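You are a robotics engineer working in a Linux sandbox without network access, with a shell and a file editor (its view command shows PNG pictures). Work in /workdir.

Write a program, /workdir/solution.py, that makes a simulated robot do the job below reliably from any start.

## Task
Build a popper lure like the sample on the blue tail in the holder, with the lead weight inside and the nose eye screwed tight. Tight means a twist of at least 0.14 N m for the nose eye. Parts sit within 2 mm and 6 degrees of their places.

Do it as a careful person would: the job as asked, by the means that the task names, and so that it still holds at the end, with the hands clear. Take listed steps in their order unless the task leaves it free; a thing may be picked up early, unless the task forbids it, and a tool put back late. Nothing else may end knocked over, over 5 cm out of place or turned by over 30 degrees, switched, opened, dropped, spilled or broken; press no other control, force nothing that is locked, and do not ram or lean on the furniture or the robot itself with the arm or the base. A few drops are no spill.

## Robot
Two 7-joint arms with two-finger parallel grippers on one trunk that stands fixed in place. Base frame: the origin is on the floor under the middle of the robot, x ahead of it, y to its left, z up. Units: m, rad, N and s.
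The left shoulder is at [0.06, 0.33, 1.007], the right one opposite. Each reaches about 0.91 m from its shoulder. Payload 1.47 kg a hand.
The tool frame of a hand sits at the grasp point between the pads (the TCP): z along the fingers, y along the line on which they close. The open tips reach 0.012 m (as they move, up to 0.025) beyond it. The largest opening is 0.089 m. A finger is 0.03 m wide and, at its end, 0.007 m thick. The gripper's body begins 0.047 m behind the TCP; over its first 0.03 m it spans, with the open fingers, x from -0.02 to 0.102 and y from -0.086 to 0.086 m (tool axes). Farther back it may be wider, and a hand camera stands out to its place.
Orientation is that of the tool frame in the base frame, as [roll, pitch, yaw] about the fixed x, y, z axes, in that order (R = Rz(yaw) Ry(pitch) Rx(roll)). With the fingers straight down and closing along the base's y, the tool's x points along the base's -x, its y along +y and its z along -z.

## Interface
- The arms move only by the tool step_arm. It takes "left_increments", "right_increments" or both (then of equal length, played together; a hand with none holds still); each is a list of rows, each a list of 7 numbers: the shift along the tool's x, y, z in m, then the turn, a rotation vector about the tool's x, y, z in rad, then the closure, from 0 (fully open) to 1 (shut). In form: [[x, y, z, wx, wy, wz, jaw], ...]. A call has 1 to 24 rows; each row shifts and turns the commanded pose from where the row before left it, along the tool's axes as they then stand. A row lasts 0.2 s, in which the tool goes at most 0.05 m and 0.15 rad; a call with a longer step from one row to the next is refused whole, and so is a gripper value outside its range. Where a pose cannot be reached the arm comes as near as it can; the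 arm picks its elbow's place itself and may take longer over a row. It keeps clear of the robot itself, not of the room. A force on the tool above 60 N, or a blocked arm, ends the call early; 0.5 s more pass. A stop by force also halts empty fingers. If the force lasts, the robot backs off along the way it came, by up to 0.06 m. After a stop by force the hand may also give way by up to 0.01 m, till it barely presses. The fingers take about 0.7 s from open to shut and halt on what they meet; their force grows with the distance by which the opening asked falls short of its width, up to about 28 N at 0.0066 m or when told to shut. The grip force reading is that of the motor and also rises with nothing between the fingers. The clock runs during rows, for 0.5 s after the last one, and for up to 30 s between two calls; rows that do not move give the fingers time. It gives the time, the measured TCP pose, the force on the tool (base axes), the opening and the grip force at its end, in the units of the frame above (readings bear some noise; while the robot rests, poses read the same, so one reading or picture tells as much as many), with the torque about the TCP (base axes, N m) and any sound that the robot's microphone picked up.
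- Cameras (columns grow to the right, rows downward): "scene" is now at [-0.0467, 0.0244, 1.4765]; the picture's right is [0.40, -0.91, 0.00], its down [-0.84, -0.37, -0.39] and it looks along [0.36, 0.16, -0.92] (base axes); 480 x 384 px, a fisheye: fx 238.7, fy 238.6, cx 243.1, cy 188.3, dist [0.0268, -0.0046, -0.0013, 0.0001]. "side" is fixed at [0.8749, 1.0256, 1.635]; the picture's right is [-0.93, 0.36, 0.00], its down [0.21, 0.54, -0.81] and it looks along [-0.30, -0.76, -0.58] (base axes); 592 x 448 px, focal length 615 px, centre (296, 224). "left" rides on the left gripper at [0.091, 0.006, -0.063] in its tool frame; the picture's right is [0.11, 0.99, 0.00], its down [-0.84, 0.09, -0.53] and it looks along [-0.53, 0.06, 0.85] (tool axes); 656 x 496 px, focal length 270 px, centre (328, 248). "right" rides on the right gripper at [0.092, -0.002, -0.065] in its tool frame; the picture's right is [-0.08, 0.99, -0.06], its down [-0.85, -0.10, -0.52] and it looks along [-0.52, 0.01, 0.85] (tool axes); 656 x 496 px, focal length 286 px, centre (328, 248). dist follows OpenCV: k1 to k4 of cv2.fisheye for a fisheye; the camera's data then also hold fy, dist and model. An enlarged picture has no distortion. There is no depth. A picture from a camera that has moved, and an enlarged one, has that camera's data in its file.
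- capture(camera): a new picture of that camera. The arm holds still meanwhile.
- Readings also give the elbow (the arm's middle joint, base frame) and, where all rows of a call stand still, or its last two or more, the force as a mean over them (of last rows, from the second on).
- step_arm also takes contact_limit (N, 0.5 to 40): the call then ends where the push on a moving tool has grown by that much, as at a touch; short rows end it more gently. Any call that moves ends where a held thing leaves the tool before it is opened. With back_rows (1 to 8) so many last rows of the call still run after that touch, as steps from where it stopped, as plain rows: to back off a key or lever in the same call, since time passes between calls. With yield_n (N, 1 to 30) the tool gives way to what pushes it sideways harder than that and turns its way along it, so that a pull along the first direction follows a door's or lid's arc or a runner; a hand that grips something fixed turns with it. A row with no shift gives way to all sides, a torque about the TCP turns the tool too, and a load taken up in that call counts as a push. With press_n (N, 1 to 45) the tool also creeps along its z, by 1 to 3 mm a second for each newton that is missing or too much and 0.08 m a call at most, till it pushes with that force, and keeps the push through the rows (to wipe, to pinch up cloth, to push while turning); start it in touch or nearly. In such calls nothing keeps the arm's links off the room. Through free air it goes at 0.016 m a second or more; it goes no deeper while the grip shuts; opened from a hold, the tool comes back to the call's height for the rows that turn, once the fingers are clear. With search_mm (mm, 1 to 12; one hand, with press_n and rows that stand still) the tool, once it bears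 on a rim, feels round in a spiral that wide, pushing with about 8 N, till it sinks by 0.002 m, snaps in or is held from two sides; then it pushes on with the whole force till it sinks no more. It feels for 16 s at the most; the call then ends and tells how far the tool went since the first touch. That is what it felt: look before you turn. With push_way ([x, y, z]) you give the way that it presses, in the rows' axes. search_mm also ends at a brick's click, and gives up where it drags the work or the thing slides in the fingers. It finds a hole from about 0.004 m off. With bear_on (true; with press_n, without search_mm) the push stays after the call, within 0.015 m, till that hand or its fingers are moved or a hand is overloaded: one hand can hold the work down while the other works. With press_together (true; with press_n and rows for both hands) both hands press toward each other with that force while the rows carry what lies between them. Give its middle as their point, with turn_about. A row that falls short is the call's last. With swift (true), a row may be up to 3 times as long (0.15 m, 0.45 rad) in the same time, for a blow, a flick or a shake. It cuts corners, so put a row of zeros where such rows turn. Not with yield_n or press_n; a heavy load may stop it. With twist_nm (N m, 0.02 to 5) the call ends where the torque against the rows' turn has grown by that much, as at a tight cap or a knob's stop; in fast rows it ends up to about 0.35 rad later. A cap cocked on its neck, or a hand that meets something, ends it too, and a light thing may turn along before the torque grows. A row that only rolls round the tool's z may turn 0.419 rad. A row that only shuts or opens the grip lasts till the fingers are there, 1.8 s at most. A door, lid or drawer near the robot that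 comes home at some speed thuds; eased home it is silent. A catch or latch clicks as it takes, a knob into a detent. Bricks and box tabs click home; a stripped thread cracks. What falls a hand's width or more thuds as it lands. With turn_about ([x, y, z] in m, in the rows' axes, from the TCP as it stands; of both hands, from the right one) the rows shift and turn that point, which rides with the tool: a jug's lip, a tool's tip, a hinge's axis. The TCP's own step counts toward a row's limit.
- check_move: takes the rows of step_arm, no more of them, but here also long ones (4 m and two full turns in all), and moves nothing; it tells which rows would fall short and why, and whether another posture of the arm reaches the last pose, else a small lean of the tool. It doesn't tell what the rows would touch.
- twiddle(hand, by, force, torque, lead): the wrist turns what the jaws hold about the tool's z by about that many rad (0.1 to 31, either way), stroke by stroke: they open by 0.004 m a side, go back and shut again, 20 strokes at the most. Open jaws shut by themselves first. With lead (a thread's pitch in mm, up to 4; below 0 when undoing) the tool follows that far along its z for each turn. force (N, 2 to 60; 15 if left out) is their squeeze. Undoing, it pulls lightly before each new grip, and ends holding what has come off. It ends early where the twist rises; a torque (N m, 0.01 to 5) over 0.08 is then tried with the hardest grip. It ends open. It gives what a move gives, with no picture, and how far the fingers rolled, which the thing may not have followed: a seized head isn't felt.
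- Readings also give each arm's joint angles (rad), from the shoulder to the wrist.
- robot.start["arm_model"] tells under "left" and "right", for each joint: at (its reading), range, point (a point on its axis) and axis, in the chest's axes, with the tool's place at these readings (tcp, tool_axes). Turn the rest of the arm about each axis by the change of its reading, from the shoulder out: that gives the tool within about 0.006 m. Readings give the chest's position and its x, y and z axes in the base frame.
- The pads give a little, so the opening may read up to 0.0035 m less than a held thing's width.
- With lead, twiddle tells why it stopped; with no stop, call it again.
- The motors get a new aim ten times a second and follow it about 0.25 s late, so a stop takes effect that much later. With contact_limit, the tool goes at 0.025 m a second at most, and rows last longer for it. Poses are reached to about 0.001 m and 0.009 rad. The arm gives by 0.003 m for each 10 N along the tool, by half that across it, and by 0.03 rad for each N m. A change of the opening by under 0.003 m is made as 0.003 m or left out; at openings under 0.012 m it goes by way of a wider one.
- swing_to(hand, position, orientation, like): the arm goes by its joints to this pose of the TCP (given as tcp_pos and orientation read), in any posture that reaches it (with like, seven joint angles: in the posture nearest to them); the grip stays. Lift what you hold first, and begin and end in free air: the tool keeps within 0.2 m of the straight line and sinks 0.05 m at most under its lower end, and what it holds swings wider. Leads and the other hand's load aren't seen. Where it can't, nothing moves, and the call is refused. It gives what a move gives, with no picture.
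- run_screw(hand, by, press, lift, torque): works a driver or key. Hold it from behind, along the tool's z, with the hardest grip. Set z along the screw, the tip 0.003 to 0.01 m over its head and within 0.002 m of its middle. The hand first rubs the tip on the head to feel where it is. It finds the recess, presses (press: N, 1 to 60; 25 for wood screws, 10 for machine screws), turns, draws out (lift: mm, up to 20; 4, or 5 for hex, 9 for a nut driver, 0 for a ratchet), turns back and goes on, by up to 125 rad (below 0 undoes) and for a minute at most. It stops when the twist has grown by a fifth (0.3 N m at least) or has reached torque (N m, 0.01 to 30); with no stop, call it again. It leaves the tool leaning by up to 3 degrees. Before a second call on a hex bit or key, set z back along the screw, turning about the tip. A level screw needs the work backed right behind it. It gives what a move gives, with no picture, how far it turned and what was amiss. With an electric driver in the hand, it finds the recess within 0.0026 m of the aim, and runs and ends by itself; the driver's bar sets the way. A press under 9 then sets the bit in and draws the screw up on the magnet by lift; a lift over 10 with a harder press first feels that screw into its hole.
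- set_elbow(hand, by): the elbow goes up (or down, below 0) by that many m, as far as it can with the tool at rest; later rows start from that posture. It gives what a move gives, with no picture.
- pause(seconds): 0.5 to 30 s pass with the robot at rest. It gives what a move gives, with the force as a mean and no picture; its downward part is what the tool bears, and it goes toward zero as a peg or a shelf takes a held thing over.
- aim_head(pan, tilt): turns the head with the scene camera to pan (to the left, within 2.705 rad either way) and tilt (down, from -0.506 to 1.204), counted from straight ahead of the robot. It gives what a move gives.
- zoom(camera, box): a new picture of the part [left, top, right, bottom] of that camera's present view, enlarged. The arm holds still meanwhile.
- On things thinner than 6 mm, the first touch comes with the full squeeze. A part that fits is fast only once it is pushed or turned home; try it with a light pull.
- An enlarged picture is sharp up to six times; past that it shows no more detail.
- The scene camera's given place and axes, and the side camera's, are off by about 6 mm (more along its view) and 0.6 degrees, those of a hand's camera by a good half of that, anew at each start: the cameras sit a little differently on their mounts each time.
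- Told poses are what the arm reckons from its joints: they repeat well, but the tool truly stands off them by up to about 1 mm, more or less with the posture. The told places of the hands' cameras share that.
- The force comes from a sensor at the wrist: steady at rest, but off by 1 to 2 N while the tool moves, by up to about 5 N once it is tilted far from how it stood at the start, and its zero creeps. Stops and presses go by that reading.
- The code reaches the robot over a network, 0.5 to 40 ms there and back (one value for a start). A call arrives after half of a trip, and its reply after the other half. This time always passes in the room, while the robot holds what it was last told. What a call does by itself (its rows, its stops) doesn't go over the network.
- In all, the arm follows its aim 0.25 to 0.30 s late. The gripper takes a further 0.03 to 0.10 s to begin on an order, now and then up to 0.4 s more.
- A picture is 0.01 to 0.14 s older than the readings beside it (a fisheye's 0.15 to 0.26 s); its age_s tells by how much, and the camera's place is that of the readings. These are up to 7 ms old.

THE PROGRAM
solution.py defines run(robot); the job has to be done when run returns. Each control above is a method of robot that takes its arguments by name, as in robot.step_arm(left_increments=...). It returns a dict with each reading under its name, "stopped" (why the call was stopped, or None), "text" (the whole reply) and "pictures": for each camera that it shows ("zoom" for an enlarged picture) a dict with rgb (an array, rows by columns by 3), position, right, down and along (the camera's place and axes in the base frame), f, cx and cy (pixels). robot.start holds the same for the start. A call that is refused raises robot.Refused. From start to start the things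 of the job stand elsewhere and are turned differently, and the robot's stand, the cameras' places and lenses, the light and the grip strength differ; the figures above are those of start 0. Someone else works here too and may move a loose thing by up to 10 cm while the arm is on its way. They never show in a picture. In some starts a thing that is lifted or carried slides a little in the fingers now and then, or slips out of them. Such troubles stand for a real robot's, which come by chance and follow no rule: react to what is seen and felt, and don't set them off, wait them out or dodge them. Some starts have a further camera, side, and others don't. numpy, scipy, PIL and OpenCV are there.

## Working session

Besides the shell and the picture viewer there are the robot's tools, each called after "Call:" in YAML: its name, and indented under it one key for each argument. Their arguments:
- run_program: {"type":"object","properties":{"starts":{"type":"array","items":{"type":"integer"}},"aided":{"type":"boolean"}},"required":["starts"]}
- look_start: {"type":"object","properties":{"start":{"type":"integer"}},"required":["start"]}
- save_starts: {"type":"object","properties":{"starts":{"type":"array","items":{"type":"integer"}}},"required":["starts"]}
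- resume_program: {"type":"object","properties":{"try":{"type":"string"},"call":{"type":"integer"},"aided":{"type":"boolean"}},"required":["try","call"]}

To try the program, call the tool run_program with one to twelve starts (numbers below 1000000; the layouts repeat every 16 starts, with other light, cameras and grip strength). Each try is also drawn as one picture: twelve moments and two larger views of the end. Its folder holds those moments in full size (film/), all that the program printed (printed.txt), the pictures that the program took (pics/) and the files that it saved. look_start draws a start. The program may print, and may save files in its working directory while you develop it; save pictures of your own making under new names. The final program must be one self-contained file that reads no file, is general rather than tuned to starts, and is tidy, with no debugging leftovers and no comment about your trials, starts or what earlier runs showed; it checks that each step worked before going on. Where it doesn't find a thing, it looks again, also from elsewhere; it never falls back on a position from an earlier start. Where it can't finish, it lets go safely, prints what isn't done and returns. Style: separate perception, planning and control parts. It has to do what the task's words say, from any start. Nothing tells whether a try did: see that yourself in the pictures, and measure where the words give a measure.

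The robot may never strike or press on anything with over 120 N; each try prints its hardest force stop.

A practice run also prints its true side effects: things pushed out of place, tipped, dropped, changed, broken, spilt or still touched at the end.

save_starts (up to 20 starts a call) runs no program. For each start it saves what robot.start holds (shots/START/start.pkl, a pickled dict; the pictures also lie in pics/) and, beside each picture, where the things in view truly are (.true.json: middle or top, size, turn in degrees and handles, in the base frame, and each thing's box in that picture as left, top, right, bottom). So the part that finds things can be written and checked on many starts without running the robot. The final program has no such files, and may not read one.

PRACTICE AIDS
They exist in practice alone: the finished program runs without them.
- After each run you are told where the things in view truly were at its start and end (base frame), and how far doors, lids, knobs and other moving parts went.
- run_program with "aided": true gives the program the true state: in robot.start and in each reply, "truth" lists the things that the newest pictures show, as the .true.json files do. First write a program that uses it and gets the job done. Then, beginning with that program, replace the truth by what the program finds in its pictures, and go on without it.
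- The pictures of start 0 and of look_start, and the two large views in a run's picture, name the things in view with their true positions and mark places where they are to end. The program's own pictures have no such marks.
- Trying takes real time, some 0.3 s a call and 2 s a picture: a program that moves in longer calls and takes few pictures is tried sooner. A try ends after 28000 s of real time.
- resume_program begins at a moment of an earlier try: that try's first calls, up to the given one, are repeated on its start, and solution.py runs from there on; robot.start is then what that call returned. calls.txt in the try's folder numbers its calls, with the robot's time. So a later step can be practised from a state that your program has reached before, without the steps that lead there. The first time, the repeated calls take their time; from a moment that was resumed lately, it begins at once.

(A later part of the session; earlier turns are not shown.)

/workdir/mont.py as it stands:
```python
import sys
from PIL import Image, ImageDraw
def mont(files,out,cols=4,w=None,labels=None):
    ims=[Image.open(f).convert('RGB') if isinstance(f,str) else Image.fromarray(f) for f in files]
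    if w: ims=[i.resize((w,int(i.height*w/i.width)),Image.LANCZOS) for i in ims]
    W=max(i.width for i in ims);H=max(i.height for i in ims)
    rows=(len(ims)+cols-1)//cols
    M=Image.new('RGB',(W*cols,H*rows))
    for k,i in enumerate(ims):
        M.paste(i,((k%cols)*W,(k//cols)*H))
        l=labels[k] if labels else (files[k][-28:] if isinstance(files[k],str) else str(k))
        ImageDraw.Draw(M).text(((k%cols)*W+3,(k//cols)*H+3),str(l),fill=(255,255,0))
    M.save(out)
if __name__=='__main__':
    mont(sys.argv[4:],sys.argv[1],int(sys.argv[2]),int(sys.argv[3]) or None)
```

```bash
cd /workdir && cat src/p4_kinematics.py src/p6_control.py; cat devhook.py build.sh dv.py
```

```text
# =============================================================================
# Planning
# =============================================================================

class Kinematics:
    """The postures of one arm, with the elbow up and tucked in."""

    ELBOW_OUT = 0.045
    LEAST_AGILITY = 0.042

    def __init__(self, model, chest):
        self.at = np.array(model["at"])
        self.low, self.high = np.array(model["range"]).T
        self.points = chest(model["point"])
        self.axes = unit(np.array(model["axis"])) @ chest.R.T
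        self.tool = chest * Pose(model["tcp"], Rotation.from_matrix(np.array(model["tool_axes"]).T).as_matrix())
        self.shoulder = self.points[0]
        self.outward = np.sign(self.shoulder[1])

    def forward(self, joints):
        """The tool's pose, and a point and the direction of each joint's axis."""
        R, p = np.eye(3), np.zeros(3)
        points, axes = np.empty((7, 3)), np.empty((7, 3))
        for i, turn in enumerate(self.axes * (joints - self.at)[:, None]):
            points[i], axes[i] = R @ self.points[i] + p, R @ self.axes[i]
            R = R @ rotation(turn)
            p = points[i] - R @ self.points[i]
        return Pose(p, R) * self.tool, points, axes

    def bearing(self, point):
        return heading(point - self.shoulder)

    def spare_reach(self, pose):
        """Roughly how much farther the wrist could be from the shoulder."""
        flange = pose.p - 0.247 * pose.axis - self.shoulder
        along = flange @ pose.axis
        return 0.632 - np.hypot(along, np.linalg.norm(flange - along * pose.axis) - 0.076)

    def follow(self, pose, joints, free=np.ones(7)):
        """The posture for a pose that grows out of `joints`, or None."""
        joints = np.array(joints, float)
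        for _ in range(40):
            tool, points, axes = self.forward(joints)
            error = np.r_[pose.p - tool.p, 0.3 * cv2.Rodrigues(pose.R @ tool.R.T)[0].ravel()]
            if np.linalg.norm(error) < 2e-4:
                return joints
            jacobian = np.c_[np.cross(axes, tool.p - points), 0.3 * axes].T * free
            step = jacobian.T @ np.linalg.solve(jacobian @ jacobian.T + 1e-4 * np.eye(6), error)
            joints += step * min(1, 0.4 / np.abs(step).max())
        return None

    def is_easy(self, joints):
        """Whether a posture is off the joints' stops and off singularities, with the elbow in."""
        if joints is None or np.any((joints < self.low + 0.12) | (joints > self.high - 0.12)):
            return False
        tool, points, axes = self.forward(joints)
        agility = np.linalg.svd(np.c_[np.cross(axes, tool.p - points), 0.3 * axes], compute_uv=False)[-1]
        return agility > self.LEAST_AGILITY and (points[3, 1] - self.shoulder[1]) * self.outward < self.ELBOW_OUT

    def posture(self, pose):
        """An easy posture for a pose, or None."""
        if self.spare_reach(pose) < 0:
            return None
        for swivel in (0.0, 0.35, -0.35):
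            seed = np.array([self.axes[0, 2] * self.bearing(pose.p - 0.2 * pose.axis), 0.2, swivel, 1.5, 0, 1.0, 0])
            seed[6] = heading(self.forward(seed)[0].R.T @ pose.R[:, 0]) * self.axes[0, 2]
            joints = self.follow(pose, seed, np.array([1, 1, 0, 1, 1, 1, 1]))
            if joints is not None and self.is_easy(wrap(joints)):
                return wrap(joints)
        return None

    def can_follow(self, path):
        """Whether the arm can swing to the first pose and go straight on through the others."""
        joints = self.posture(path[0])
        for pose in along_path(path, 0.05, 0.25):
            if not self.is_easy(joints):
                return False
            joints = self.follow(pose, joints)
        return self.is_easy(joints)


def between(start, goal, count, about=(0, 0, 0)):
    """`count` even steps to the goal, in which the tool's point `about` goes straight."""
    turn = rotation_vector(goal.R @ start.R.T)
    first, last = start(about), goal(about)
    return [start.turned(k * turn, first).shifted(k * (last - first)) for k in np.arange(1, count + 1) / count]


def step_count(start, goal, shift, turn):
    far = np.linalg.norm(goal.p - start.p) / shift
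    return int(max(far, np.linalg.norm(rotation_vector(goal.R @ start.R.T)) / turn)) + 1


def along_path(path, shift, turn):
    legs = [between(a, b, step_count(a, b, shift, turn)) for a, b in zip(path, path[1:])]
    return sum(legs, [path[0]])


def tool_axes(azimuth, lean):
    """Fingers down, then swung by `lean` toward `azimuth`, which is also the camera's side."""
    return rotation(azimuth * UP) @ rotation([0, -lean, 0]) @ np.diag([1.0, -1.0, -1.0])


# =============================================================================
# Control
# =============================================================================

class Setback(Exception):
    """A step did not work."""


class Link:
    """The robot and its latest readings."""

    def __init__(self, robot):
        self.robot = robot
        self.readings = dict(robot.start)

    def call(self, control, **arguments):
        try:
            reply = getattr(self.robot, control)(**arguments)
        except self.robot.Refused as refusal:
            raise Setback(f"{control} was refused: {refusal}") from refusal
        self.readings.update(reply)
        return reply


class Hand:
    """One arm with its gripper and camera."""

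    ROW_TIME = 0.2
    MOST_ROWS = 24

    def __init__(self, link, side):
        self.link, self.side = link, side
        start = link.readings
        chest = Pose(start["chest position"], np.array(start["chest axes"]).T)
        self.arm = Kinematics(start["arm_model"][side], chest)
        self.opening = FULL_OPENING
        self.mount = Pose()
        self.first_view = View(start["pictures"][side])
        self.first_pose = self.aim = self.pose

    def reading(self, name):
        return np.array(self.link.readings[f"{self.side}_{name}"])

    @property
    def pose(self):
        return Pose(self.reading("tcp_pos"), Rotation.from_euler("xyz", self.reading("orientation")).as_matrix())

    @property
    def width(self):
        return float(self.reading("gripper_width"))

    def play(self, poses, **stops):
        """Goes through the poses, one a row. Returns why it ended early, or None."""
        rows = []
        for pose in poses:
            step = self.aim.inverse() * pose
            row = np.r_[step.p, rotation_vector(step.R), 1 - self.opening / FULL_OPENING].round(4)
            self.aim = self.aim * Pose(row[:3], rotation(row[3:6]))
            rows.append(row.tolist())
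        reply = self.link.call("step_arm", **{f"{self.side}_increments": rows}, **stops)
        stopped = reply["stopped"] or ("out of reach" if "out of reach" in reply["text"] else None)
        if stopped or "press_n" in stops:
            self.aim = self.pose
        return stopped

    def move(self, goal, speed=0.2, spin=0.7, about=(0, 0, 0), **stops):
        """Takes the tool's point `about` straight to the goal. Returns why it ended early, or None."""
        count = step_count(self.aim, goal, speed * self.ROW_TIME, spin * self.ROW_TIME)
        poses = between(self.aim, goal, count, about)
        for first in range(0, count, self.MOST_ROWS):
            stopped = self.play(poses[first:first + self.MOST_ROWS], **stops)
            if stopped:
                return stopped
        return None

    def go(self, goal, speed=0.2, about=(0, 0, 0)):
        """Moves through free air."""
        stopped = self.move(goal, speed, about=about)
        if stopped or np.linalg.norm(self.pose.p - goal.p) > 5 * MM:
            raise Setback(f"the {self.side} hand did not get to its place ({stopped})")

    def swing(self, goal):
        joints = self.arm.posture(goal)
        if joints is None:
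            raise Setback(f"the {self.side} hand cannot reach its place")
        reply = self.link.call("swing_to", hand=self.side, position=goal.p.tolist(), like=joints.tolist(),
                               orientation=Rotation.from_matrix(goal.R).as_euler("xyz").tolist())
        self.aim = self.pose if reply["stopped"] else goal
        if reply["stopped"]:
            raise Setback(f"the {self.side} arm was stopped ({reply['stopped']})")

    def set_opening(self, opening):
        self.opening = float(np.clip(opening, 0, FULL_OPENING))
        self.play([self.aim] * 2)

    def rest(self):
        self.link.call("pause", seconds=0.5)

    def as_view(self, picture):
        return View(picture, self.mount).without(self.pose(box_corners(box)) for box in finger_boxes(self.width))

    def look(self):
        return self.as_view(self.link.call("capture", camera=self.side)["pictures"][self.side])

    def look_at(self, point, size):
        """An enlarged picture that shows `size` metres round the point."""
        lens, point = self.first_view, (self.first_pose * self.pose.inverse())(point)
        point = (lens.told * (lens.told * self.mount).inverse())(point)
        half = np.clip(size * lens.pixels_per_metre(point) / lens.size[1], 1 / 6, 1) * lens.size / 2
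        middle = np.clip(lens.project(point), half, lens.size - half)
        box = np.r_[middle - half, middle + half].astype(int).tolist()
        return self.as_view(self.link.call("zoom", camera=self.side, box=box)["pictures"]["zoom"])




# ---- dev ----
import pickle, time, traceback
np.set_printoptions(precision=2, suppress=True, linewidth=220)
_LOG = open('log.txt', 'a')
_N = [0]
def log(*a):
    print(*a, file=_LOG, flush=True)
_call = Link.call
def _logged(self, control, **kw):
    _N[0] += 1
    try:
        r = _call(self, control, **kw)
    except Setback as e:
        log(_N[0], 'REFUSED', e); raise
    if control in ('zoom', 'capture'):
        log(_N[0], control, kw); return r
    side = kw.get('hand') or ('left' if 'left_increments' in kw else 'right' if 'right_increments' in kw else None)
    if side is None:
        log(_N[0], control, 'F', r['left_contact_force'], r['right_contact_force']); return r
    rows = kw.get(side + '_increments')
    d = '' if rows is None else '%d rows %s' % (len(rows), np.round(np.sum(rows, 0)[:6] * 1e3, 1))
    log(_N[0], 't%.1f' % r['time'], control[:5], side[0], d, {k: v for k, v in kw.items() if not isinstance(v, (list, str))} or '',
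        '-> p', np.round(np.array(r[side + '_tcp_pos']) * 1e3, 1), 'F', r[side + '_contact_force'], 'T', r[side + '_ft_torque'],
        'w%.1f' % (r[side + '_gripper_width'] * 1e3), 'g', r[side + '_grasp_force'], (r['stopped'] or '')[:90],
        {k: v for k, v in r.items() if k not in _KEYS and 'joints allow' not in k and 'stopped in' not in k} or '')
    return r
_KEYS = set(['stopped', 'text', 'time', 'chest position', 'chest axes', 'head pan, tilt', 'pictures', 'truth'] + [s + '_' + k for s in ('left', 'right') for k in ('tcp_pos', 'orientation', 'contact_force', 'ft_torque', 'gripper_width', 'grasp_force', 'joint angles', 'elbow', 'mean force')])
Link.call = _logged
_as_view = Hand.as_view
def _kept(self, picture):
    v = _as_view(self, picture); v.n = _N[0]
    pic = dict(picture); pic['rgb'] = cv2.imencode('.png', pic['rgb'])[1]
    with open('views.pkl', 'ab') as f:
        pickle.dump((_N[0], self.side, pic, self.mount.__dict__, self.pose.__dict__, self.width), f)
    return v
Hand.as_view = _kept
#!/bin/bash
# build.sh            -> final program;  build.sh dev [extra.py] -> with logging hook
cat src/p*.py > solution.py
if [ "$1" = dev ]; then cat devhook.py >> solution.py; shift; for f in "$@"; do cat $f >> solution.py; done; fi
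python3 -m py_compile solution.py && wc -l solution.py
import glob,pickle,sys,time
_src=''.join(open(f).read() for f in sorted(glob.glob('/workdir/src/p*.py')))
open('/workdir/tmp/_all.py','w').write(_src)
exec(compile(_src,'/workdir/tmp/_all.py','exec'))
from mont import mont
np.set_printoptions(precision=2,suppress=True,linewidth=200)
def draw(view,items,gamma=1):
    im=(255*(view.rgb/255.)**gamma).astype(np.uint8).copy()
    for sh,po in items:
        _,px,_=view.outline(sh,po)
        for q,s in zip(px,view.shows(px)): cv2.circle(im,(int(q[0]*16),int(q[1]*16)),20,(0,255,0) if s else (255,0,255),-1,cv2.LINE_AA,4)
    return im

def views(folder):
    out={}
    with open(folder+'/views.pkl','rb') as f:
        while True:
            try:n,side,pic,m,po,w=pickle.load(f)
            except EOFError: break
            pic['rgb']=cv2.imdecode(pic['rgb'],1);po=Pose(**po)
            v=View(pic,Pose(**m)).without([po(box_corners(b)) for b in finger_boxes(w)]);v.side=side;v.tool=po;v.width=w;v.pic=pic;out[n]=v
    return out
```

```bash
cd /workdir && cat x1.py; echo ------; cat x2.py; echo -----; cat x4.py x5.py
```

```text
def calibrate(h, tip0):
    top0 = tip0 - [0, 0, .1]; rad = h.arm.bearing(tip0); obs = []
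    for i, (daz, lean, off) in enumerate(((0, 25, (0, 0, .05)), (-45, 38, (0, 0, .055)), (0, 40, (.12, 0, .09)), (45, 38, (0, 0, .055)), (35, 60, (.02, 0, .08)))):
        R = tool_axes(rad + daz * DEG, lean * DEG); p = tip0 - R @ np.array(off); p[2] = max(p[2], tip0[2] + .045)
        try: h.swing(Pose(p, R))
        except Setback as e: log(e); continue
        h.rest()
        v, w = h.look_at(top0, .085), h.look_at(tip0 - [0, 0, .02], .05)
        sc, p = slide_outline(v, TAIL_RIM, Pose(top0), .015, .0006)
        su, p = fit_outline([v], TAIL_RIM, p, [.01, .01, .01, 0, 0, 0])
        sc2, q = slide_outline(w, TIP_DISC, p.shifted([0, 0, .1]), .003, .00008)
        su2, q = fit_outline([w], TIP_DISC, q, [.01, .01, 0, 0, 0, 0], reach=.0003)
        obs.append((v, p.p, w, q.p, su2))
    def res(x):
        m = Pose(x[:3], rotation(x[3:6])); r = []
        for v, p, w, q, su in obs:
            a = v.told.inverse()(p); b = (v.told * m).inverse()(x[6:9]); r += [*((a[:2] / a[2] - b[:2] / b[2]) * b[2] / 1e-4), (a[2] * x[12] - b[2]) / 3e-4]
            a = w.told.inverse()(q); b = (w.told * m).inverse()(x[9:12]); r += [*((a[:2] / a[2] - b[:2] / b[2]) * b[2] / 1e-4)]
        return np.r_[r, x[:3] / .004, x[3:6] / .006]
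    o = least_squares(res, np.r_[np.zeros(6), top0, tip0, 1], loss='cauchy', f_scale=2, x_scale=1e-3); x = o.x
    log('cal', h.side, x[:6] * 1e3, 'tip', x[9:12] * 1e3, (x[9:12] - x[6:9]) * 1e3, np.abs(o.fun).max())
    h.mount = Pose(x[:3], rotation(x[3:6])); h.tip = x[9:12]; h.top = x[6:9]

def park(h):
    h.swing(Pose([0.42, h.arm.outward * .33, 1.12], tool_axes(0, 30 * DEG)))

def truth(link, name):
    for t in link.readings.get('truth', []):
        if t['name'] == name: return {k: t[k] for k in ('centre', 'yaw', 'tilt', 'foot_top_z')}

NAMES = {WEIGHT: 'lead weight', BODY: 'white lure body', COLLAR: 'silver hook collar', HEAD: 'red lure head', NOSE: 'nose eye'}

def do_part(h, T, part, lean, daz=0, az2=None):
    link = h.link; t = T[NAMES[part]]; table = h.tip[2] - .173
    P = Pose([*t['centre'][:2], table], rotation([0, 0, t['yaw'] * DEG]))
    if part is COLLAR: P = P * Pose([-.005, 0, 0])
    az = h.arm.bearing(P.p) + daz * DEG; R = tool_axes(az, lean * DEG); w = 2 * part.radius
    s, c = np.sin(lean * DEG), np.cos(lean * DEG)
    if part is WEIGHT: g = np.array([-.006, 0, fingertip(w) - .004]); at = .016
    elif part is COLLAR: g = np.array([-.008, 0, fingertip(w) - .003]); at = .0055
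    else: g = np.array([0, 0, fingertip(w) - .012]); at = part.height
    grasp = Pose(P([0, 0, at]) - R @ g, R); high = h.tip[2] + .03 + grasp.p[2] - table
    log('=====', part.name)
    h.swing(grasp.at_height(max(high, h.tip[2] + .06)))
    h.opening = w + .018
    h.go(grasp.shifted([0, 0, .05])); h.rest()
    v = h.look_at(P([0, 0, part.height / 2]), .08)
    sc, Q = slide_outline(v, part.shape, P, .01, .0004); su, Q = fit_outline([v], part.shape, Q, [.003, .003, 0, 0, 0, .05 if part.period else 0])
    log('fit', sc, su, (Q.p - P.p) * 1e3); P = Q
    grasp = Pose(P([0, 0, at]) - R @ g, R)
    h.go(grasp.shifted([0, 0, .004]), .1); h.move(grasp, contact_limit=4); h.settle(grasp, g)
    h.set_opening(0); h.rest()
    G = h.pose.inverse() * P
    v = h.look_at(P([0, 0, part.height / 2]), .08)
    su, Q = fit_outline([v], part.shape, P, [.002, .002, .0003, .03, .03, .05 if part.period else 0], [0, 0, at])
    log('gripped fit', su, (Q.p - P.p) * 1e3, Q.axis * 57.3, truth(link, NAMES[part]))
    h.go(h.pose.at_height(high))
    az2 = h.arm.bearing(h.tip) if az2 is None else az2
    W = Pose(h.tip + [0, 0, .006], rotation([0, 0, P.yaw + az2 - az]))
    h.go((W * G.inverse()).at_height(high)); h.go(W * G.inverse(), .1)
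    for k in range(2):
        h.settle(W * G.inverse(), G.p); h.rest()
        P = h.pose * G; v = h.look_at(P([0, 0, part.height / 2 - .005]), .05 if part is WEIGHT else .08)
        su, Q = fit_outline([v], part.shape, P, [.002, .002, .0005, .03, .03, .05 if part.period else 0], [0, 0, at])
        log('hover fit', su, (Q.p - P.p) * 1e3, Q.axis * 57.3, 'off', (Q.p - W.p) * 1e3, truth(link, NAMES[part]))
        G = h.pose.inverse() * Q
    st = h.move(W.shifted([0, 0, -.016]) * G.inverse(), .01, contact_limit=3)
    log('entry', st, ((h.pose * G).p - h.tip) * 1e3)
    if st:
        h.play([h.pose] * 4, press_n=5, search_mm=3, push_way=(h.pose.R.T @ -UP).tolist())
    low = .002 + part.seat if part is not WEIGHT else -.004
    st = h.move(Pose([*h.top[:2], h.tip[2] - .1 + low], W.R) * G.inverse(), .025, contact_limit=8)
    log('down', st, ((h.pose * G).p - h.tip) * 1e3)
    h.set_opening(w + .018); h.rest()
    h.look_at((h.pose * G).p, .1); log('after', truth(link, NAMES[part]), truth(link, 'blue lure tail'))
    h.go(h.pose.at_height(h.tip[2] + .06))

def run(robot):
    link = Link(robot); L, R = Hand(link, 'left'), Hand(link, 'right')
    T = {t['name']: t for t in robot.start['truth']}
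    tip0 = np.array(T['blue lure tail']['centre']) + [0, 0, .085]
    try:
        park(L); park(R); calibrate(R, tip0); park(R); calibrate(L, tip0)
        pickle.dump(([(h.mount.__dict__, h.tip, h.top) for h in (L, R)], T), open('state.pkl', 'wb'))
        do_part(L, T, WEIGHT, 36)
        do_part(L, T, BODY, 25, 20)
        do_part(L, T, COLLAR, 5)
        do_part(L, T, HEAD, 25)
        park(L)
    except Exception:
        log(traceback.format_exc()); print('exception')
------

def restore(robot, n):
    link = Link(robot); _N[0] = n
    link.readings['arm_model'] = ARM_MODEL
    pics = {}
    for s in ('left', 'right'): pics.update(link.call('capture', camera=s)['pictures'])
    link.call('pause', seconds=.5); link.readings['pictures'] = pics
    H = Hand(link, 'left'), Hand(link, 'right')
    for h, (m, tip, top) in zip(H, STATE):
        h.mount, h.tip, h.top = Pose(**m), np.array(tip), np.array(top)
        h.opening = 0 if h.reading('grasp_force') > 5 else h.width
    return link, *H

def grab_eye(h, P, flip):
    link = h.link; w = .0224
    az = heading(P.axis) + flip * np.pi; g = np.array([.012 if flip else -.008, 0, fingertip(w) - .003])
    grasp = Pose(P(RING_MIDDLE) - tool_axes(az, -25 * DEG * flip) @ g, tool_axes(az, -25 * DEG * flip))
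    h.swing(grasp.at_height(h.tip[2] + .05)); h.opening = .032
    h.go(grasp.shifted([0, 0, .03])); h.rest()
    v = h.look_at(P(RING_MIDDLE * .7), .05)
    sc, Q = slide_outline(v, NOSE.shape, P, .006, .0003); su, Q = fit_outline([v], NOSE.shape, Q, [.002, .002, 0, 0, 0, .1], RING_MIDDLE, reach=.0006)
    log('fit', sc, su, (Q.p - P.p) * 1e3, (Q.yaw - P.yaw) / DEG); P = Q
    az = heading(P.axis) + flip * np.pi
    grasp = Pose(P(RING_MIDDLE) - tool_axes(az, -25 * DEG * flip) @ g, tool_axes(az, -25 * DEG * flip))
    h.go(grasp.shifted([0, 0, .004]), .1)
    h.move(grasp.shifted([0, 0, -.004]), .004, contact_limit=2)
    log('touch', (h.pose.p[2] - fingertip(h.width) - h.tip[2]) * 1e3)
    h.go(grasp, .02)
    h.set_opening(0); h.rest()
    v = h.look_at(P(RING_MIDDLE * .7), .05)
    su, Q = fit_outline([v], NOSE.shape, P, [.002, .002, .0003, .05, .05, .05], RING_MIDDLE, reach=.0008)
    log('gripped', su, (Q(RING_MIDDLE) - P(RING_MIDDLE)) * 1e3, rotation_vector(P.R.T @ Q.R) / DEG, truth(link, 'nose eye'))
    return h.pose.inverse() * Q

def run(robot):
    link, L, R = restore(robot, 177); h = L
    try:
        t = T['nose eye']; table = h.tip[2] - .173
        M = rotation([0, 0, t['yaw'] * DEG]) @ rotation([100 * DEG, 0, 0]); P = Pose(np.array([*t['centre'][:2], table + .0045]) - M @ [0, 0, .0165], M)
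        G = grab_eye(h, P, 1); at = h.pose; d = np.array([-.03, .07, 0])
        h.go(at.shifted([0, 0, .015]), .05); h.go(at.shifted(d + [0, 0, .015]), .1); h.move(at.shifted(d), .02, contact_limit=3)
        h.set_opening(.032); P = P.shifted(d); h.go(h.pose.at_height(h.tip[2] + .05))
        G = grab_eye(h, P, 0)
        h.go(h.pose.at_height(h.tip[2] + .08))
        W = Pose(h.tip + [0, 0, .004], rotation([0, 0, 0])); z = (W * G.inverse()).axis
        W = W.turned(UP * (h.arm.bearing(h.tip) + 30 * DEG - heading(z)), W.p)
        h.swing((W * G.inverse()).shifted([-.02, 0, .05]))
        h.go(W.shifted([0, 0, .004]) * G.inverse(), .05); h.rest()
        P = h.pose * G; v = h.look_at(P(RING_MIDDLE * .5), .05)
        su, Q = fit_outline([v], NOSE.shape, P, [.001, .001, .001, .05, .05, .05], RING_MIDDLE, reach=.0008)
        log('hover', su, (Q(RING_MIDDLE) - P(RING_MIDDLE)) * 1e3, rotation_vector(P.R.T @ Q.R) / DEG, truth(link, 'nose eye'), 'bottom', (Q.p - h.tip) * 1e3, Q.axis / DEG)
        G = h.pose.inverse() * Q
        log('G=Pose(%r,%r)' % (G.p.tolist(), G.R.tolist()))
    except Exception:
        log(traceback.format_exc()); print('exception')
-----

def twist(h):
    out = []
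    for k in range(2):
        if k: h.rest()
        out.append((h.reading('ft_torque') + np.cross(h.pose.p - h.tip, h.reading('contact_force')))[2])
    return np.round(out, 3).tolist()

def run(robot):
    link, L, R = restore(robot, 241); h = L
    try:
        yaw = (h.pose * G).yaw
        h.go(h.aim.shifted([0, 0, .06]))
        b = h.arm.bearing(h.tip); g = np.array([-.0065, 0, .0245 - .005]); c = h.tip + [0, 0, .0128]
        def at(a):
            M = tool_axes(a, 36 * DEG); return Pose(c - M @ g, M)
        a = b + wrap(yaw - b, np.pi / 2)
        h.swing(at(a).shifted([0, 0, .08])); h.opening = .033; h.go(at(a), .1)
        for k in range(34):
            h.set_opening(0); t0 = twist(h)
            st = h.move(at(b - 45 * DEG), spin=.5, about=g, twist_nm=.1)
            t1 = twist(h)
            if st or k % 4 == 0:
                h.look_at(h.tip + [0, 0, .01], .07)
                log('TRUTH', truth(link, 'nose eye'), [(truth(link, n) or {}).get('yaw') for n in ('red lure head', 'silver hook collar', 'blue lure tail')])
            log('STROKE', k, _N[0], 'w', h.width, t0, t1, 'F', h.reading('contact_force'), 'az %.0f' % ((h.pose.yaw - b) / DEG), (st or '')[:120], h.reading('elbow'))
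            if st: break
            h.set_opening(.033); h.go(at(b + 45 * DEG), about=g)
    except Exception:
        log(traceback.format_exc()); print('exception')

def run(robot):
    link, L, R = restore(robot, 396); h = L
    try:
        b = h.arm.bearing(h.tip); g = np.array([-.0065, 0, .0245 - .005]); c = h.tip + [0, 0, .0128]
        def at(a):
            M = tool_axes(a, 36 * DEG); return Pose(c - M @ g, M)
        def tw(): return round(float((h.reading('ft_torque') + np.cross(h.pose.p - h.tip, h.reading('contact_force')))[2]), 3)
        def show():
            h.look_at(h.tip + [0, 0, .01], .07)
            log('TRUTH', truth(link, 'nose eye'), [(truth(link, n) or {}).get('yaw') for n in ('red lure head', 'silver hook collar', 'blue lure tail')])
        for k in range(8):
            st = h.move(at(b - 45 * DEG), spin=.5, about=g, twist_nm=.15)
            log('STROKE', k, _N[0], 'w', h.width, tw(), 'az %.1f' % ((h.pose.yaw - b) / DEG), st)
            if st: break
            h.set_opening(.033); h.move(at(b + 45 * DEG), spin=2, about=g, swift=True); h.set_opening(0)
        show(); a = h.pose.yaw
        for k in range(1, 16):
            h.move(at(a - k * 1.5 * DEG), about=g); t = tw()
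            log('STEP', _N[0], 'w', h.width, t, 'az %.1f' % ((h.pose.yaw - b) / DEG), h.reading('contact_force'), link.readings['text'].split('tilt')[-1][:150])
            if k % 4 == 0: show()
            if t > .8: break
        show()
    except Exception:
        log(traceback.format_exc()); print('exception')
```

View /workdir/start0/pics/000_side.png

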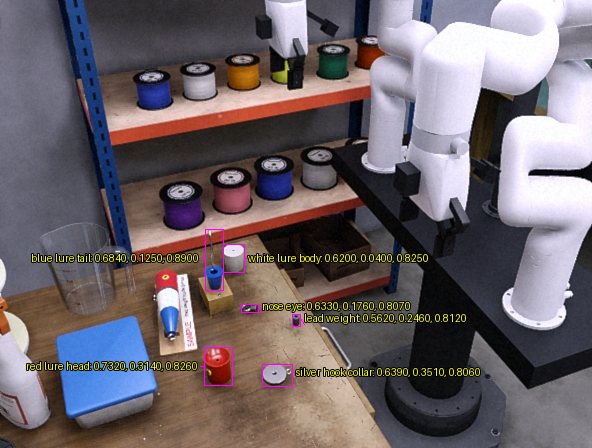

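```bash
cd /workdir && cat v8.py; cat shots/0/pics/*side.true.json | head -80; ls shots/0/pics runs/006_start0 runs/007_start0
```

```text
from dv import *
D={s:pickle.load(open(f'runs/006_start{s}/out.pkl','rb')) for s in(0,1,5,7,11,14)}
cal=pickle.load(open('tmp/cal.pkl','rb'))
NAMES = {WEIGHT: 'lead weight', BODY: 'white lure body', COLLAR: 'silver hook collar', HEAD: 'red lure head', NOSE: 'nose eye'}
for s,(out,T) in D.items():
    mk=lambda e:View(e[2],Pose(**cal[s,e[1]][0])).without([Pose(e[3],e[4])(box_corners(b)) for b in finger_boxes(e[5])])
    tail=Pose(cal[s,'left'][1]);table=tail.p[2]-TAIL_HEIGHT
    sv=[mk(e) for e in out if e[0]=='survey'];tiles=[mk(e) for e in out if e[0]=='tile']
    t=time.time()
    print(s,'tail',[np.round([np.linalg.norm(g.p-tail.p)*1e3 for g in tail_guesses(v)]).tolist() for v in sv],'%.1fs'%(time.time()-t))
    t=time.time();ys=[holder_yaw(mk(e),tail) for e in out if e[0]=='top' and e[1]=='left']
    print('  yaw',T['blue lure tail']['yaw'],[('%.2f %.1f'%(a,wrap(b+np.pi/2,np.pi)/DEG-90)) for a,b in ys],'%.1fs'%(time.time()-t))
    tail=tail.spun(best(ys)[1]);t=time.time()
    S=[find_sample(v,tail) for v in sv];print('  sample',[p and (p.p*1e3).round().tolist() for p in S],'%.1fs'%(time.time()-t))
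    clouds=[tail(box_cloud(HOLDER_BOX)),tail(TAIL.cloud),(S[0] or S[1])(box_cloud(SAMPLE_BOX))]
    for part in(HEAD,BODY,COLLAR,WEIGHT,NOSE):
        t=time.time();vs=[v.without(clouds) for v in tiles];gs=part_guesses(vs,part,part.tilts[:1],table);dt=time.time()-t;row=''
        for g in gs:
            v=min(vs,key=lambda v:np.abs((v.project(g(part.middle))-v.size/2)/v.size).max())
            q=confirm_part(v,part,g,turn=2*np.pi if part is COLLAR else 20*DEG)
            row+=' | %4.0f %s'%(np.linalg.norm(g(part.middle)-T[NAMES[part]]['centre'])*1e3,np.array(LAST))
        for e in out:
            if e[0]==NAMES[part]: confirm_part(mk(e),part,gs[0],turn=2*np.pi if part is COLLAR else 20*DEG);row+=' c%s'%np.array(LAST)
        print('  %-11s %.1fs'%(part.name,dt),' '.join(row.split()));clouds.append(gs[0](part.shape.cloud))
{"time_s": 0.0, "things": [{"name": "lead weight", "centre": [0.562, 0.246, 0.812], "size": [0.014, 0.014, 0.02], "yaw": -33.0, "tilt": 0, "foot_top_z": [0.802, 0.822], "box": [292, 314, 300, 326]}, {"name": "white lure body", "centre": [0.62, 0.04, 0.825], "size": [0.042, 0.042, 0.045], "yaw": 171.0, "tilt": 0, "foot_top_z": [0.802, 0.847], "box": [223, 244, 244, 272]}, {"name": "silver hook collar", "centre": [0.639, 0.351, 0.806], "size": [0.052, 0.042, 0.008], "yaw": 175.0, "tilt": 0, "foot_top_z": [0.802, 0.81], "box": [262, 364, 292, 386]}, {"name": "red lure head", "centre": [0.732, 0.314, 0.826], "size": [0.045, 0.045, 0.048], "yaw": -65.0, "tilt": 0, "foot_top_z": [0.802, 0.85], "box": [204, 347, 232, 385]}, {"name": "nose eye", "centre": [0.633, 0.176, 0.807], "size": [0.022, 0.014, 0.033], "yaw": 55.0, "tilt": 100, "foot_top_z": [0.797, 0.817], "box": [241, 304, 258, 312]}, {"name": "blue lure tail", "centre": [0.684, 0.125, 0.89], "size":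 [0.035, 0.035, 0.17], "yaw": -89.0, "tilt": 0, "foot_top_z": [0.805, 0.975], "box": [205, 229, 223, 290]}]}runs/006_start0:
calls.txt
film
film.png
out.pkl
pics
printed.txt
solution.py

runs/007_start0:
calls.txt
film
film.png
log.txt
pics
printed.txt
solution.py
state.pkl
views.pkl

shots/0/pics:
000_left.json
000_left.png
000_left.true.json
000_right.json
000_right.png
000_right.true.json
000_scene.json
000_scene.png
000_scene.true.json
000_side.json
000_side.png
000_side.true.json
```

```bash
cd /workdir && cat > tmp/lay.py <<'E'
import json,glob,numpy as np
def layout(s):
    T={}
    for f in glob.glob(f'/workdir/shots/{s}/pics/*.true.json'):
        for t in json.load(open(f))['things']: T[t['name']]=t
    return T
if __name__=='__main__':
  for s in range(20):
    T=layout(s);t=np.array(T['blue lure tail']['centre'])
    print(s,t[:2],T['blue lure tail']['yaw'],'|',' '.join('%s(%d,%d,%d)'%(n.split()[-1][:4],*(1e3*(np.array(T[n]['centre'])-t)[:2]),T[n]['yaw']) for n in ('lead weight','white lure body','silver hook collar','red lure head','nose eye') if n in T), [T[n]['size'] for n in ('white lure body',)])
E
python3 tmp/lay.py
```

```text
0 [0.684 0.125] -89.0 | weig(-122,121,-33) body(-64,-84,171) coll(-45,225,175) head(47,189,-65) eye(-51,50,55) [[0.042, 0.042, 0.045]]
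1 [0.697 0.042] -89.0 | weig(6,105,-109) body(-59,142,-162) coll(-75,45,-102) head(-106,-52,-119) eye(-125,-126,79) [[0.042, 0.042, 0.045]]
2 [ 0.686 -0.022] -88.0 | weig(26,168,79) body(-105,-138,137) coll(-14,107,-172) head(-31,-132,-21) eye(-112,66,-31) [[0.042, 0.042, 0.045]]
3 [0.639 0.073] -88.0 | weig(-128,161,0) body(-101,9,-58) coll(-27,83,178) head(-46,195,-13) eye(-94,-150,40) [[0.042, 0.042, 0.045]]
4 [ 0.62  -0.065] -93.0 | weig(-93,226,103) body(17,-64,49) coll(-46,104,10) head(-105,-111,-52) eye(-36,158,-167) [[0.042, 0.042, 0.045]]
5 [0.619 0.081] -83.0 | weig(-104,-49,-34) body(-112,54,-46) coll(4,181,102) head(-66,134,-38) eye(23,-130,76) [[0.042, 0.042, 0.045]]Traceback (most recent call last):
  File "/workdir/tmp/lay.py", line 9, in <module>
    T=layout(s);t=np.array(T['blue lure tail']['centre'])
                           ~^^^^^^^^^^^^^^^^^^
KeyError: 'blue lure tail'
```

View /workdir/runs/013_start0/film.png

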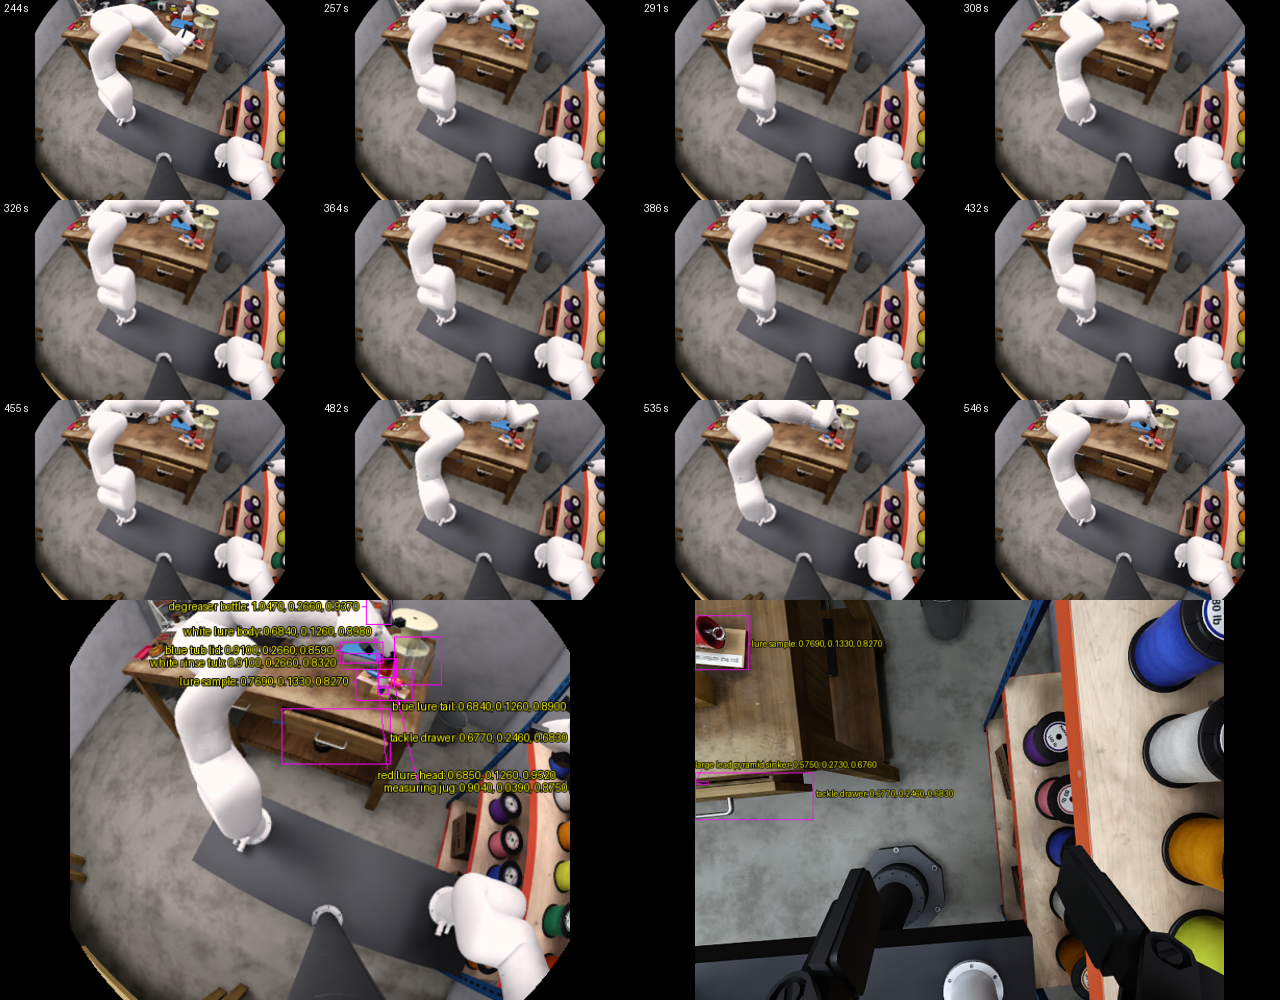

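```bash
cd /workdir && sed -i "s/T=layout(s);t=/T=layout(s)\n    if 'blue lure tail' not in T: print(s,list(T));continue\n    t=/" tmp/lay.py && python3 tmp/lay.py | cut -c1-190; ls runs; cat runs/007_start0/printed.txt | head -30
```

```text
0 [0.684 0.125] -89.0 | weig(-122,121,-33) body(-64,-84,171) coll(-45,225,175) head(47,189,-65) eye(-51,50,55) [[0.042, 0.042, 0.045]]
1 [0.697 0.042] -89.0 | weig(6,105,-109) body(-59,142,-162) coll(-75,45,-102) head(-106,-52,-119) eye(-125,-126,79) [[0.042, 0.042, 0.045]]
2 [ 0.686 -0.022] -88.0 | weig(26,168,79) body(-105,-138,137) coll(-14,107,-172) head(-31,-132,-21) eye(-112,66,-31) [[0.042, 0.042, 0.045]]
3 [0.639 0.073] -88.0 | weig(-128,161,0) body(-101,9,-58) coll(-27,83,178) head(-46,195,-13) eye(-94,-150,40) [[0.042, 0.042, 0.045]]
4 [ 0.62  -0.065] -93.0 | weig(-93,226,103) body(17,-64,49) coll(-46,104,10) head(-105,-111,-52) eye(-36,158,-167) [[0.042, 0.042, 0.045]]
5 [0.619 0.081] -83.0 | weig(-104,-49,-34) body(-112,54,-46) coll(4,181,102) head(-66,134,-38) eye(23,-130,76) [[0.042, 0.042, 0.045]]
6 ['lead weight', 'white lure body', 'silver hook collar', 'red lure head', 'nose eye']
7 [0.652 0.072] -89.0 | weig(-72,-33,-28) body(-15,-124,-128) coll(-81,99,-111) head(-16,135,88) eye(-117,-30,-156) [[0.042, 0.042, 0.045]]
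8 [0.654 0.093] -88.0 | weig(-47,232,130) body(10,-79,-178) coll(-76,109,178) head(-90,-74,22) eye(41,-142,-68) [[0.042, 0.042, 0.045]]
9 ['lead weight', 'white lure body', 'silver hook collar', 'red lure head', 'nose eye']
10 ['lead weight', 'white lure body', 'silver hook collar', 'red lure head', 'nose eye']
11 [0.71  0.045] -93.0 | weig(-4,93,154) body(-26,-106,-57) coll(-12,157,151) head(-109,-95,135) eye(-68,45,67) [[0.042, 0.042, 0.045]]
12 [0.666 0.033] -88.0 | weig(57,-126,-70) body(-73,148,93) coll(-12,248,172) head(-59,92,87) eye(-53,-61,25) [[0.042, 0.042, 0.045]]
13 ['lead weight', 'white lure body', 'silver hook collar', 'red lure head', 'nose eye']
14 [0.631 0.057] -93.0 | weig(-54,2,-135) body(-123,8,50) coll(-30,-100,126) head(-28,102,43) eye(-88,187,51) [[0.042, 0.042, 0.045]]
15 ['lead weight', 'white lure body', 'silver hook collar', 'red lure head', 'nose eye']
16 [0.684 0.125] -89.0 | weig(-122,121,-33) body(-64,-84,171) coll(-45,225,175) head(47,189,-65) eye(-52,50,55) [[0.042, 0.042, 0.045]]
17 [0.697 0.042] -89.0 | weig(6,105,-109) body(-59,142,-162) coll(-75,45,-102) head(-106,-52,-119) eye(-125,-126,79) [[0.042, 0.042, 0.045]]
18 ['lead weight', 'white lure body', 'silver hook collar', 'red lure head', 'nose eye']
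19 [0.639 0.073] -87.0 | weig(-128,161,0) body(-102,9,-58) coll(-27,83,178) head(-46,195,-13) eye(-93,-151,40) [[0.042, 0.042, 0.045]]
002_start13
003_start0
004_start13
005_start13
006_start0
006_start1
006_start11
006_start14
006_start5
006_start7
007_start0
008_start0
009_start0
010_start0
011_start0
012_start0
013_start0
```

```bash
cd /workdir && grep -n "0.733\|\.733" *.py | cut -c1-400 | head; ls pics tmp | head -60; ls shots/6/pics; cat runs/002_start13/printed.txt | head -20 | cut -c1-300
```

```text
v6.py:7:for h,P in(('right',(.733,.02,.99)),('right',(.62,-.065,.99)),('left',(.733,.02,1.03)),('right',(.514,-.177,.83)),('left',(.511,.235,.83)),('left',(.511,.235,1.04))):
v6.py:16:for P in((.733,.02,.99),(.62,-.065,.99),(.684,.125,.99)):
pics:

tmp:
_all.py
a.png
b.png
cal.pkl
lay.py
left.png
side.png
000_left.json
000_left.png
000_left.true.json
000_right.json
000_right.png
000_right.true.json
000_scene.json
000_scene.png
000_scene.true.json
000_side.json
000_side.png
000_side.true.jsoncat: runs/002_start13/printed.txt: No such file or directory
```

Call:
save_starts:
  starts: [22,25,26,29,31,38,41,42,45,47,54,57,58,61,63]

```text
shots/22: start.pkl, pics/000_scene.true.json, pics/000_right.true.json, pics/000_left.true.json, pics/000_side.true.json
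shots/25: start.pkl, pics/000_scene.true.json, pics/000_right.true.json, pics/000_left.true.json, pics/000_side.true.json
shots/26: start.pkl, pics/000_scene.true.json, pics/000_right.true.json, pics/000_left.true.json, pics/000_side.true.json
shots/29: start.pkl, pics/000_scene.true.json, pics/000_right.true.json, pics/000_left.true.json, pics/000_side.true.json
shots/31: start.pkl, pics/000_scene.true.json, pics/000_right.true.json, pics/000_left.true.json, pics/000_side.true.json
shots/38: start.pkl, pics/000_scene.true.json, pics/000_right.true.json, pics/000_left.true.json, pics/000_side.true.json
shots/41: start.pkl, pics/000_scene.true.json, pics/000_right.true.json, pics/000_left.true.json, pics/000_side.true.json
shots/42: start.pkl, pics/000_scene.true.json, pics/000_right.true.json, pics/000_left.true.json, pics/000_side.true.json
shots/45: start.pkl, pics/000_scene.true.json, pics/000_right.true.json, pics/000_left.true.json, pics/000_side.true.json
shots/47: start.pkl, pics/000_scene.true.json, pics/000_right.true.json, pics/000_left.true.json, pics/000_side.true.json
shots/54: start.pkl, pics/000_scene.true.json, pics/000_right.true.json, pics/000_left.true.json, pics/000_side.true.json
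shots/57: start.pkl, pics/000_scene.true.json, pics/000_right.true.json, pics/000_left.true.json, pics/000_side.true.json
shots/58: start.pkl, pics/000_scene.true.json, pics/000_right.true.json, pics/000_left.true.json, pics/000_side.true.json
shots/61: start.pkl, pics/000_scene.true.json, pics/000_right.true.json, pics/000_left.true.json, pics/000_side.true.json
shots/63: start.pkl, pics/000_scene.true.json, pics/000_right.true.json, pics/000_left.true.json, pics/000_side.true.json
```

```bash
cd /workdir && cat > tmp/lay.py <<'E'
import json,glob,numpy as np
def layout(s):
    T={}
    for f in glob.glob(f'/workdir/shots/{s}/pics/*.true.json'):
        for t in json.load(open(f))['things']: T[t['name']]=t
    return T
if __name__=='__main__':
  for s in [6,22,38,54,9,25,41,57,10,26,42,58,13,29,45,61,15,31,47,63]:
    T=layout(s)
    if 'blue lure tail' not in T: print(s,len(T));continue
    t=np.array(T['blue lure tail']['centre'])
    print(s,t[:2],T['blue lure tail']['yaw'],'|',' '.join('%s(%d,%d,%d,%d)'%(n.split()[-1][:4],*(1e3*(np.array(T[n]['centre'])-t)[:2]),T[n]['yaw'],T[n]['tilt']) for n in ('lead weight','white lure body','silver hook collar','red lure head','nose eye') if n in T))
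E
python3 tmp/lay.py; grep -rh "blue lure tail" runs/00[245]*/printed.txt | cut -c1-300 | head -3; python3 - <<'E'
import sys;sys.path.insert(0,'/workdir/tmp')
from lay import *
import os,collections
c=collections.Counter()
for s in os.listdir('/workdir/shots'):
    for n,t in layout(s).items(): c[n,t['tilt'],tuple(t['size'])]+=1
for k,v in sorted(c.items()):print(k,v)
E
```

```text
6 5
22 [0.629 0.061] -86.0 | weig(-109,20,120,0) body(-99,-76,11,0) coll(-100,146,84,0) head(31,193,3,0) eye(-82,-17,-153,100)
38 [0.629 0.06 ] -86.0 | weig(-109,21,120,0) body(-99,-75,11,0) coll(-100,147,84,0) head(31,194,2,0) eye(-82,-16,-153,100)
54 [0.629 0.061] -86.0 | weig(-109,20,120,0) body(-99,-76,11,0) coll(-100,146,84,0) head(31,193,3,0) eye(-82,-17,-153,100)
9 5
25 5
41 5
57 [0.714 0.135] -86.0 | weig(-4,100,3,0) body(-94,-101,-94,0) coll(-9,-86,169,0) head(-71,125,-88,0) eye(-62,202,111,100)
10 5
26 [ 0.707 -0.106] -93.0 | weig(-26,-134,-138,0) body(-89,265,127,0) coll(-103,69,-75,0) head(5,172,10,0) eye(-64,-24,153,100)
42 5
58 [ 0.707 -0.106] -93.0 | weig(-26,-134,-138,0) body(-89,265,127,0) coll(-103,69,-75,0) head(5,172,10,0) eye(-63,-24,153,100)
13 5
29 5
45 5
61 5
15 5
31 [0.688 0.092] -85.0 | weig(-118,99,31,0) body(1,61,-166,0) coll(-34,-60,125,0) head(43,186,141,0) eye(-61,49,156,100)
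47 [0.689 0.092] -85.0 | weig(-119,99,31,0) body(0,61,-166,0) coll(-35,-60,125,0) head(42,186,141,0) eye(-62,49,156,100)
63 [0.688 0.092] -85.0 | weig(-118,99,31,0) body(1,61,-166,0) coll(-34,-60,125,0) head(43,186,141,0) eye(-61,49,156,100)
('blue lure tail', 0, (0.035, 0.035, 0.17)) 23
('large lead pyramid sinker', 2, (0.029, 0.068, 0.031)) 1
('lead weight', 0, (0.014, 0.014, 0.02)) 35
('lure sample', 0, (0.216, 0.066, 0.05)) 1
('nose eye', 100, (0.022, 0.014, 0.033)) 35
('red lure head', 0, (0.045, 0.045, 0.048)) 35
('silver hook collar', 0, (0.052, 0.042, 0.008)) 35
('white lure body', 0, (0.042, 0.042, 0.045)) 35
```

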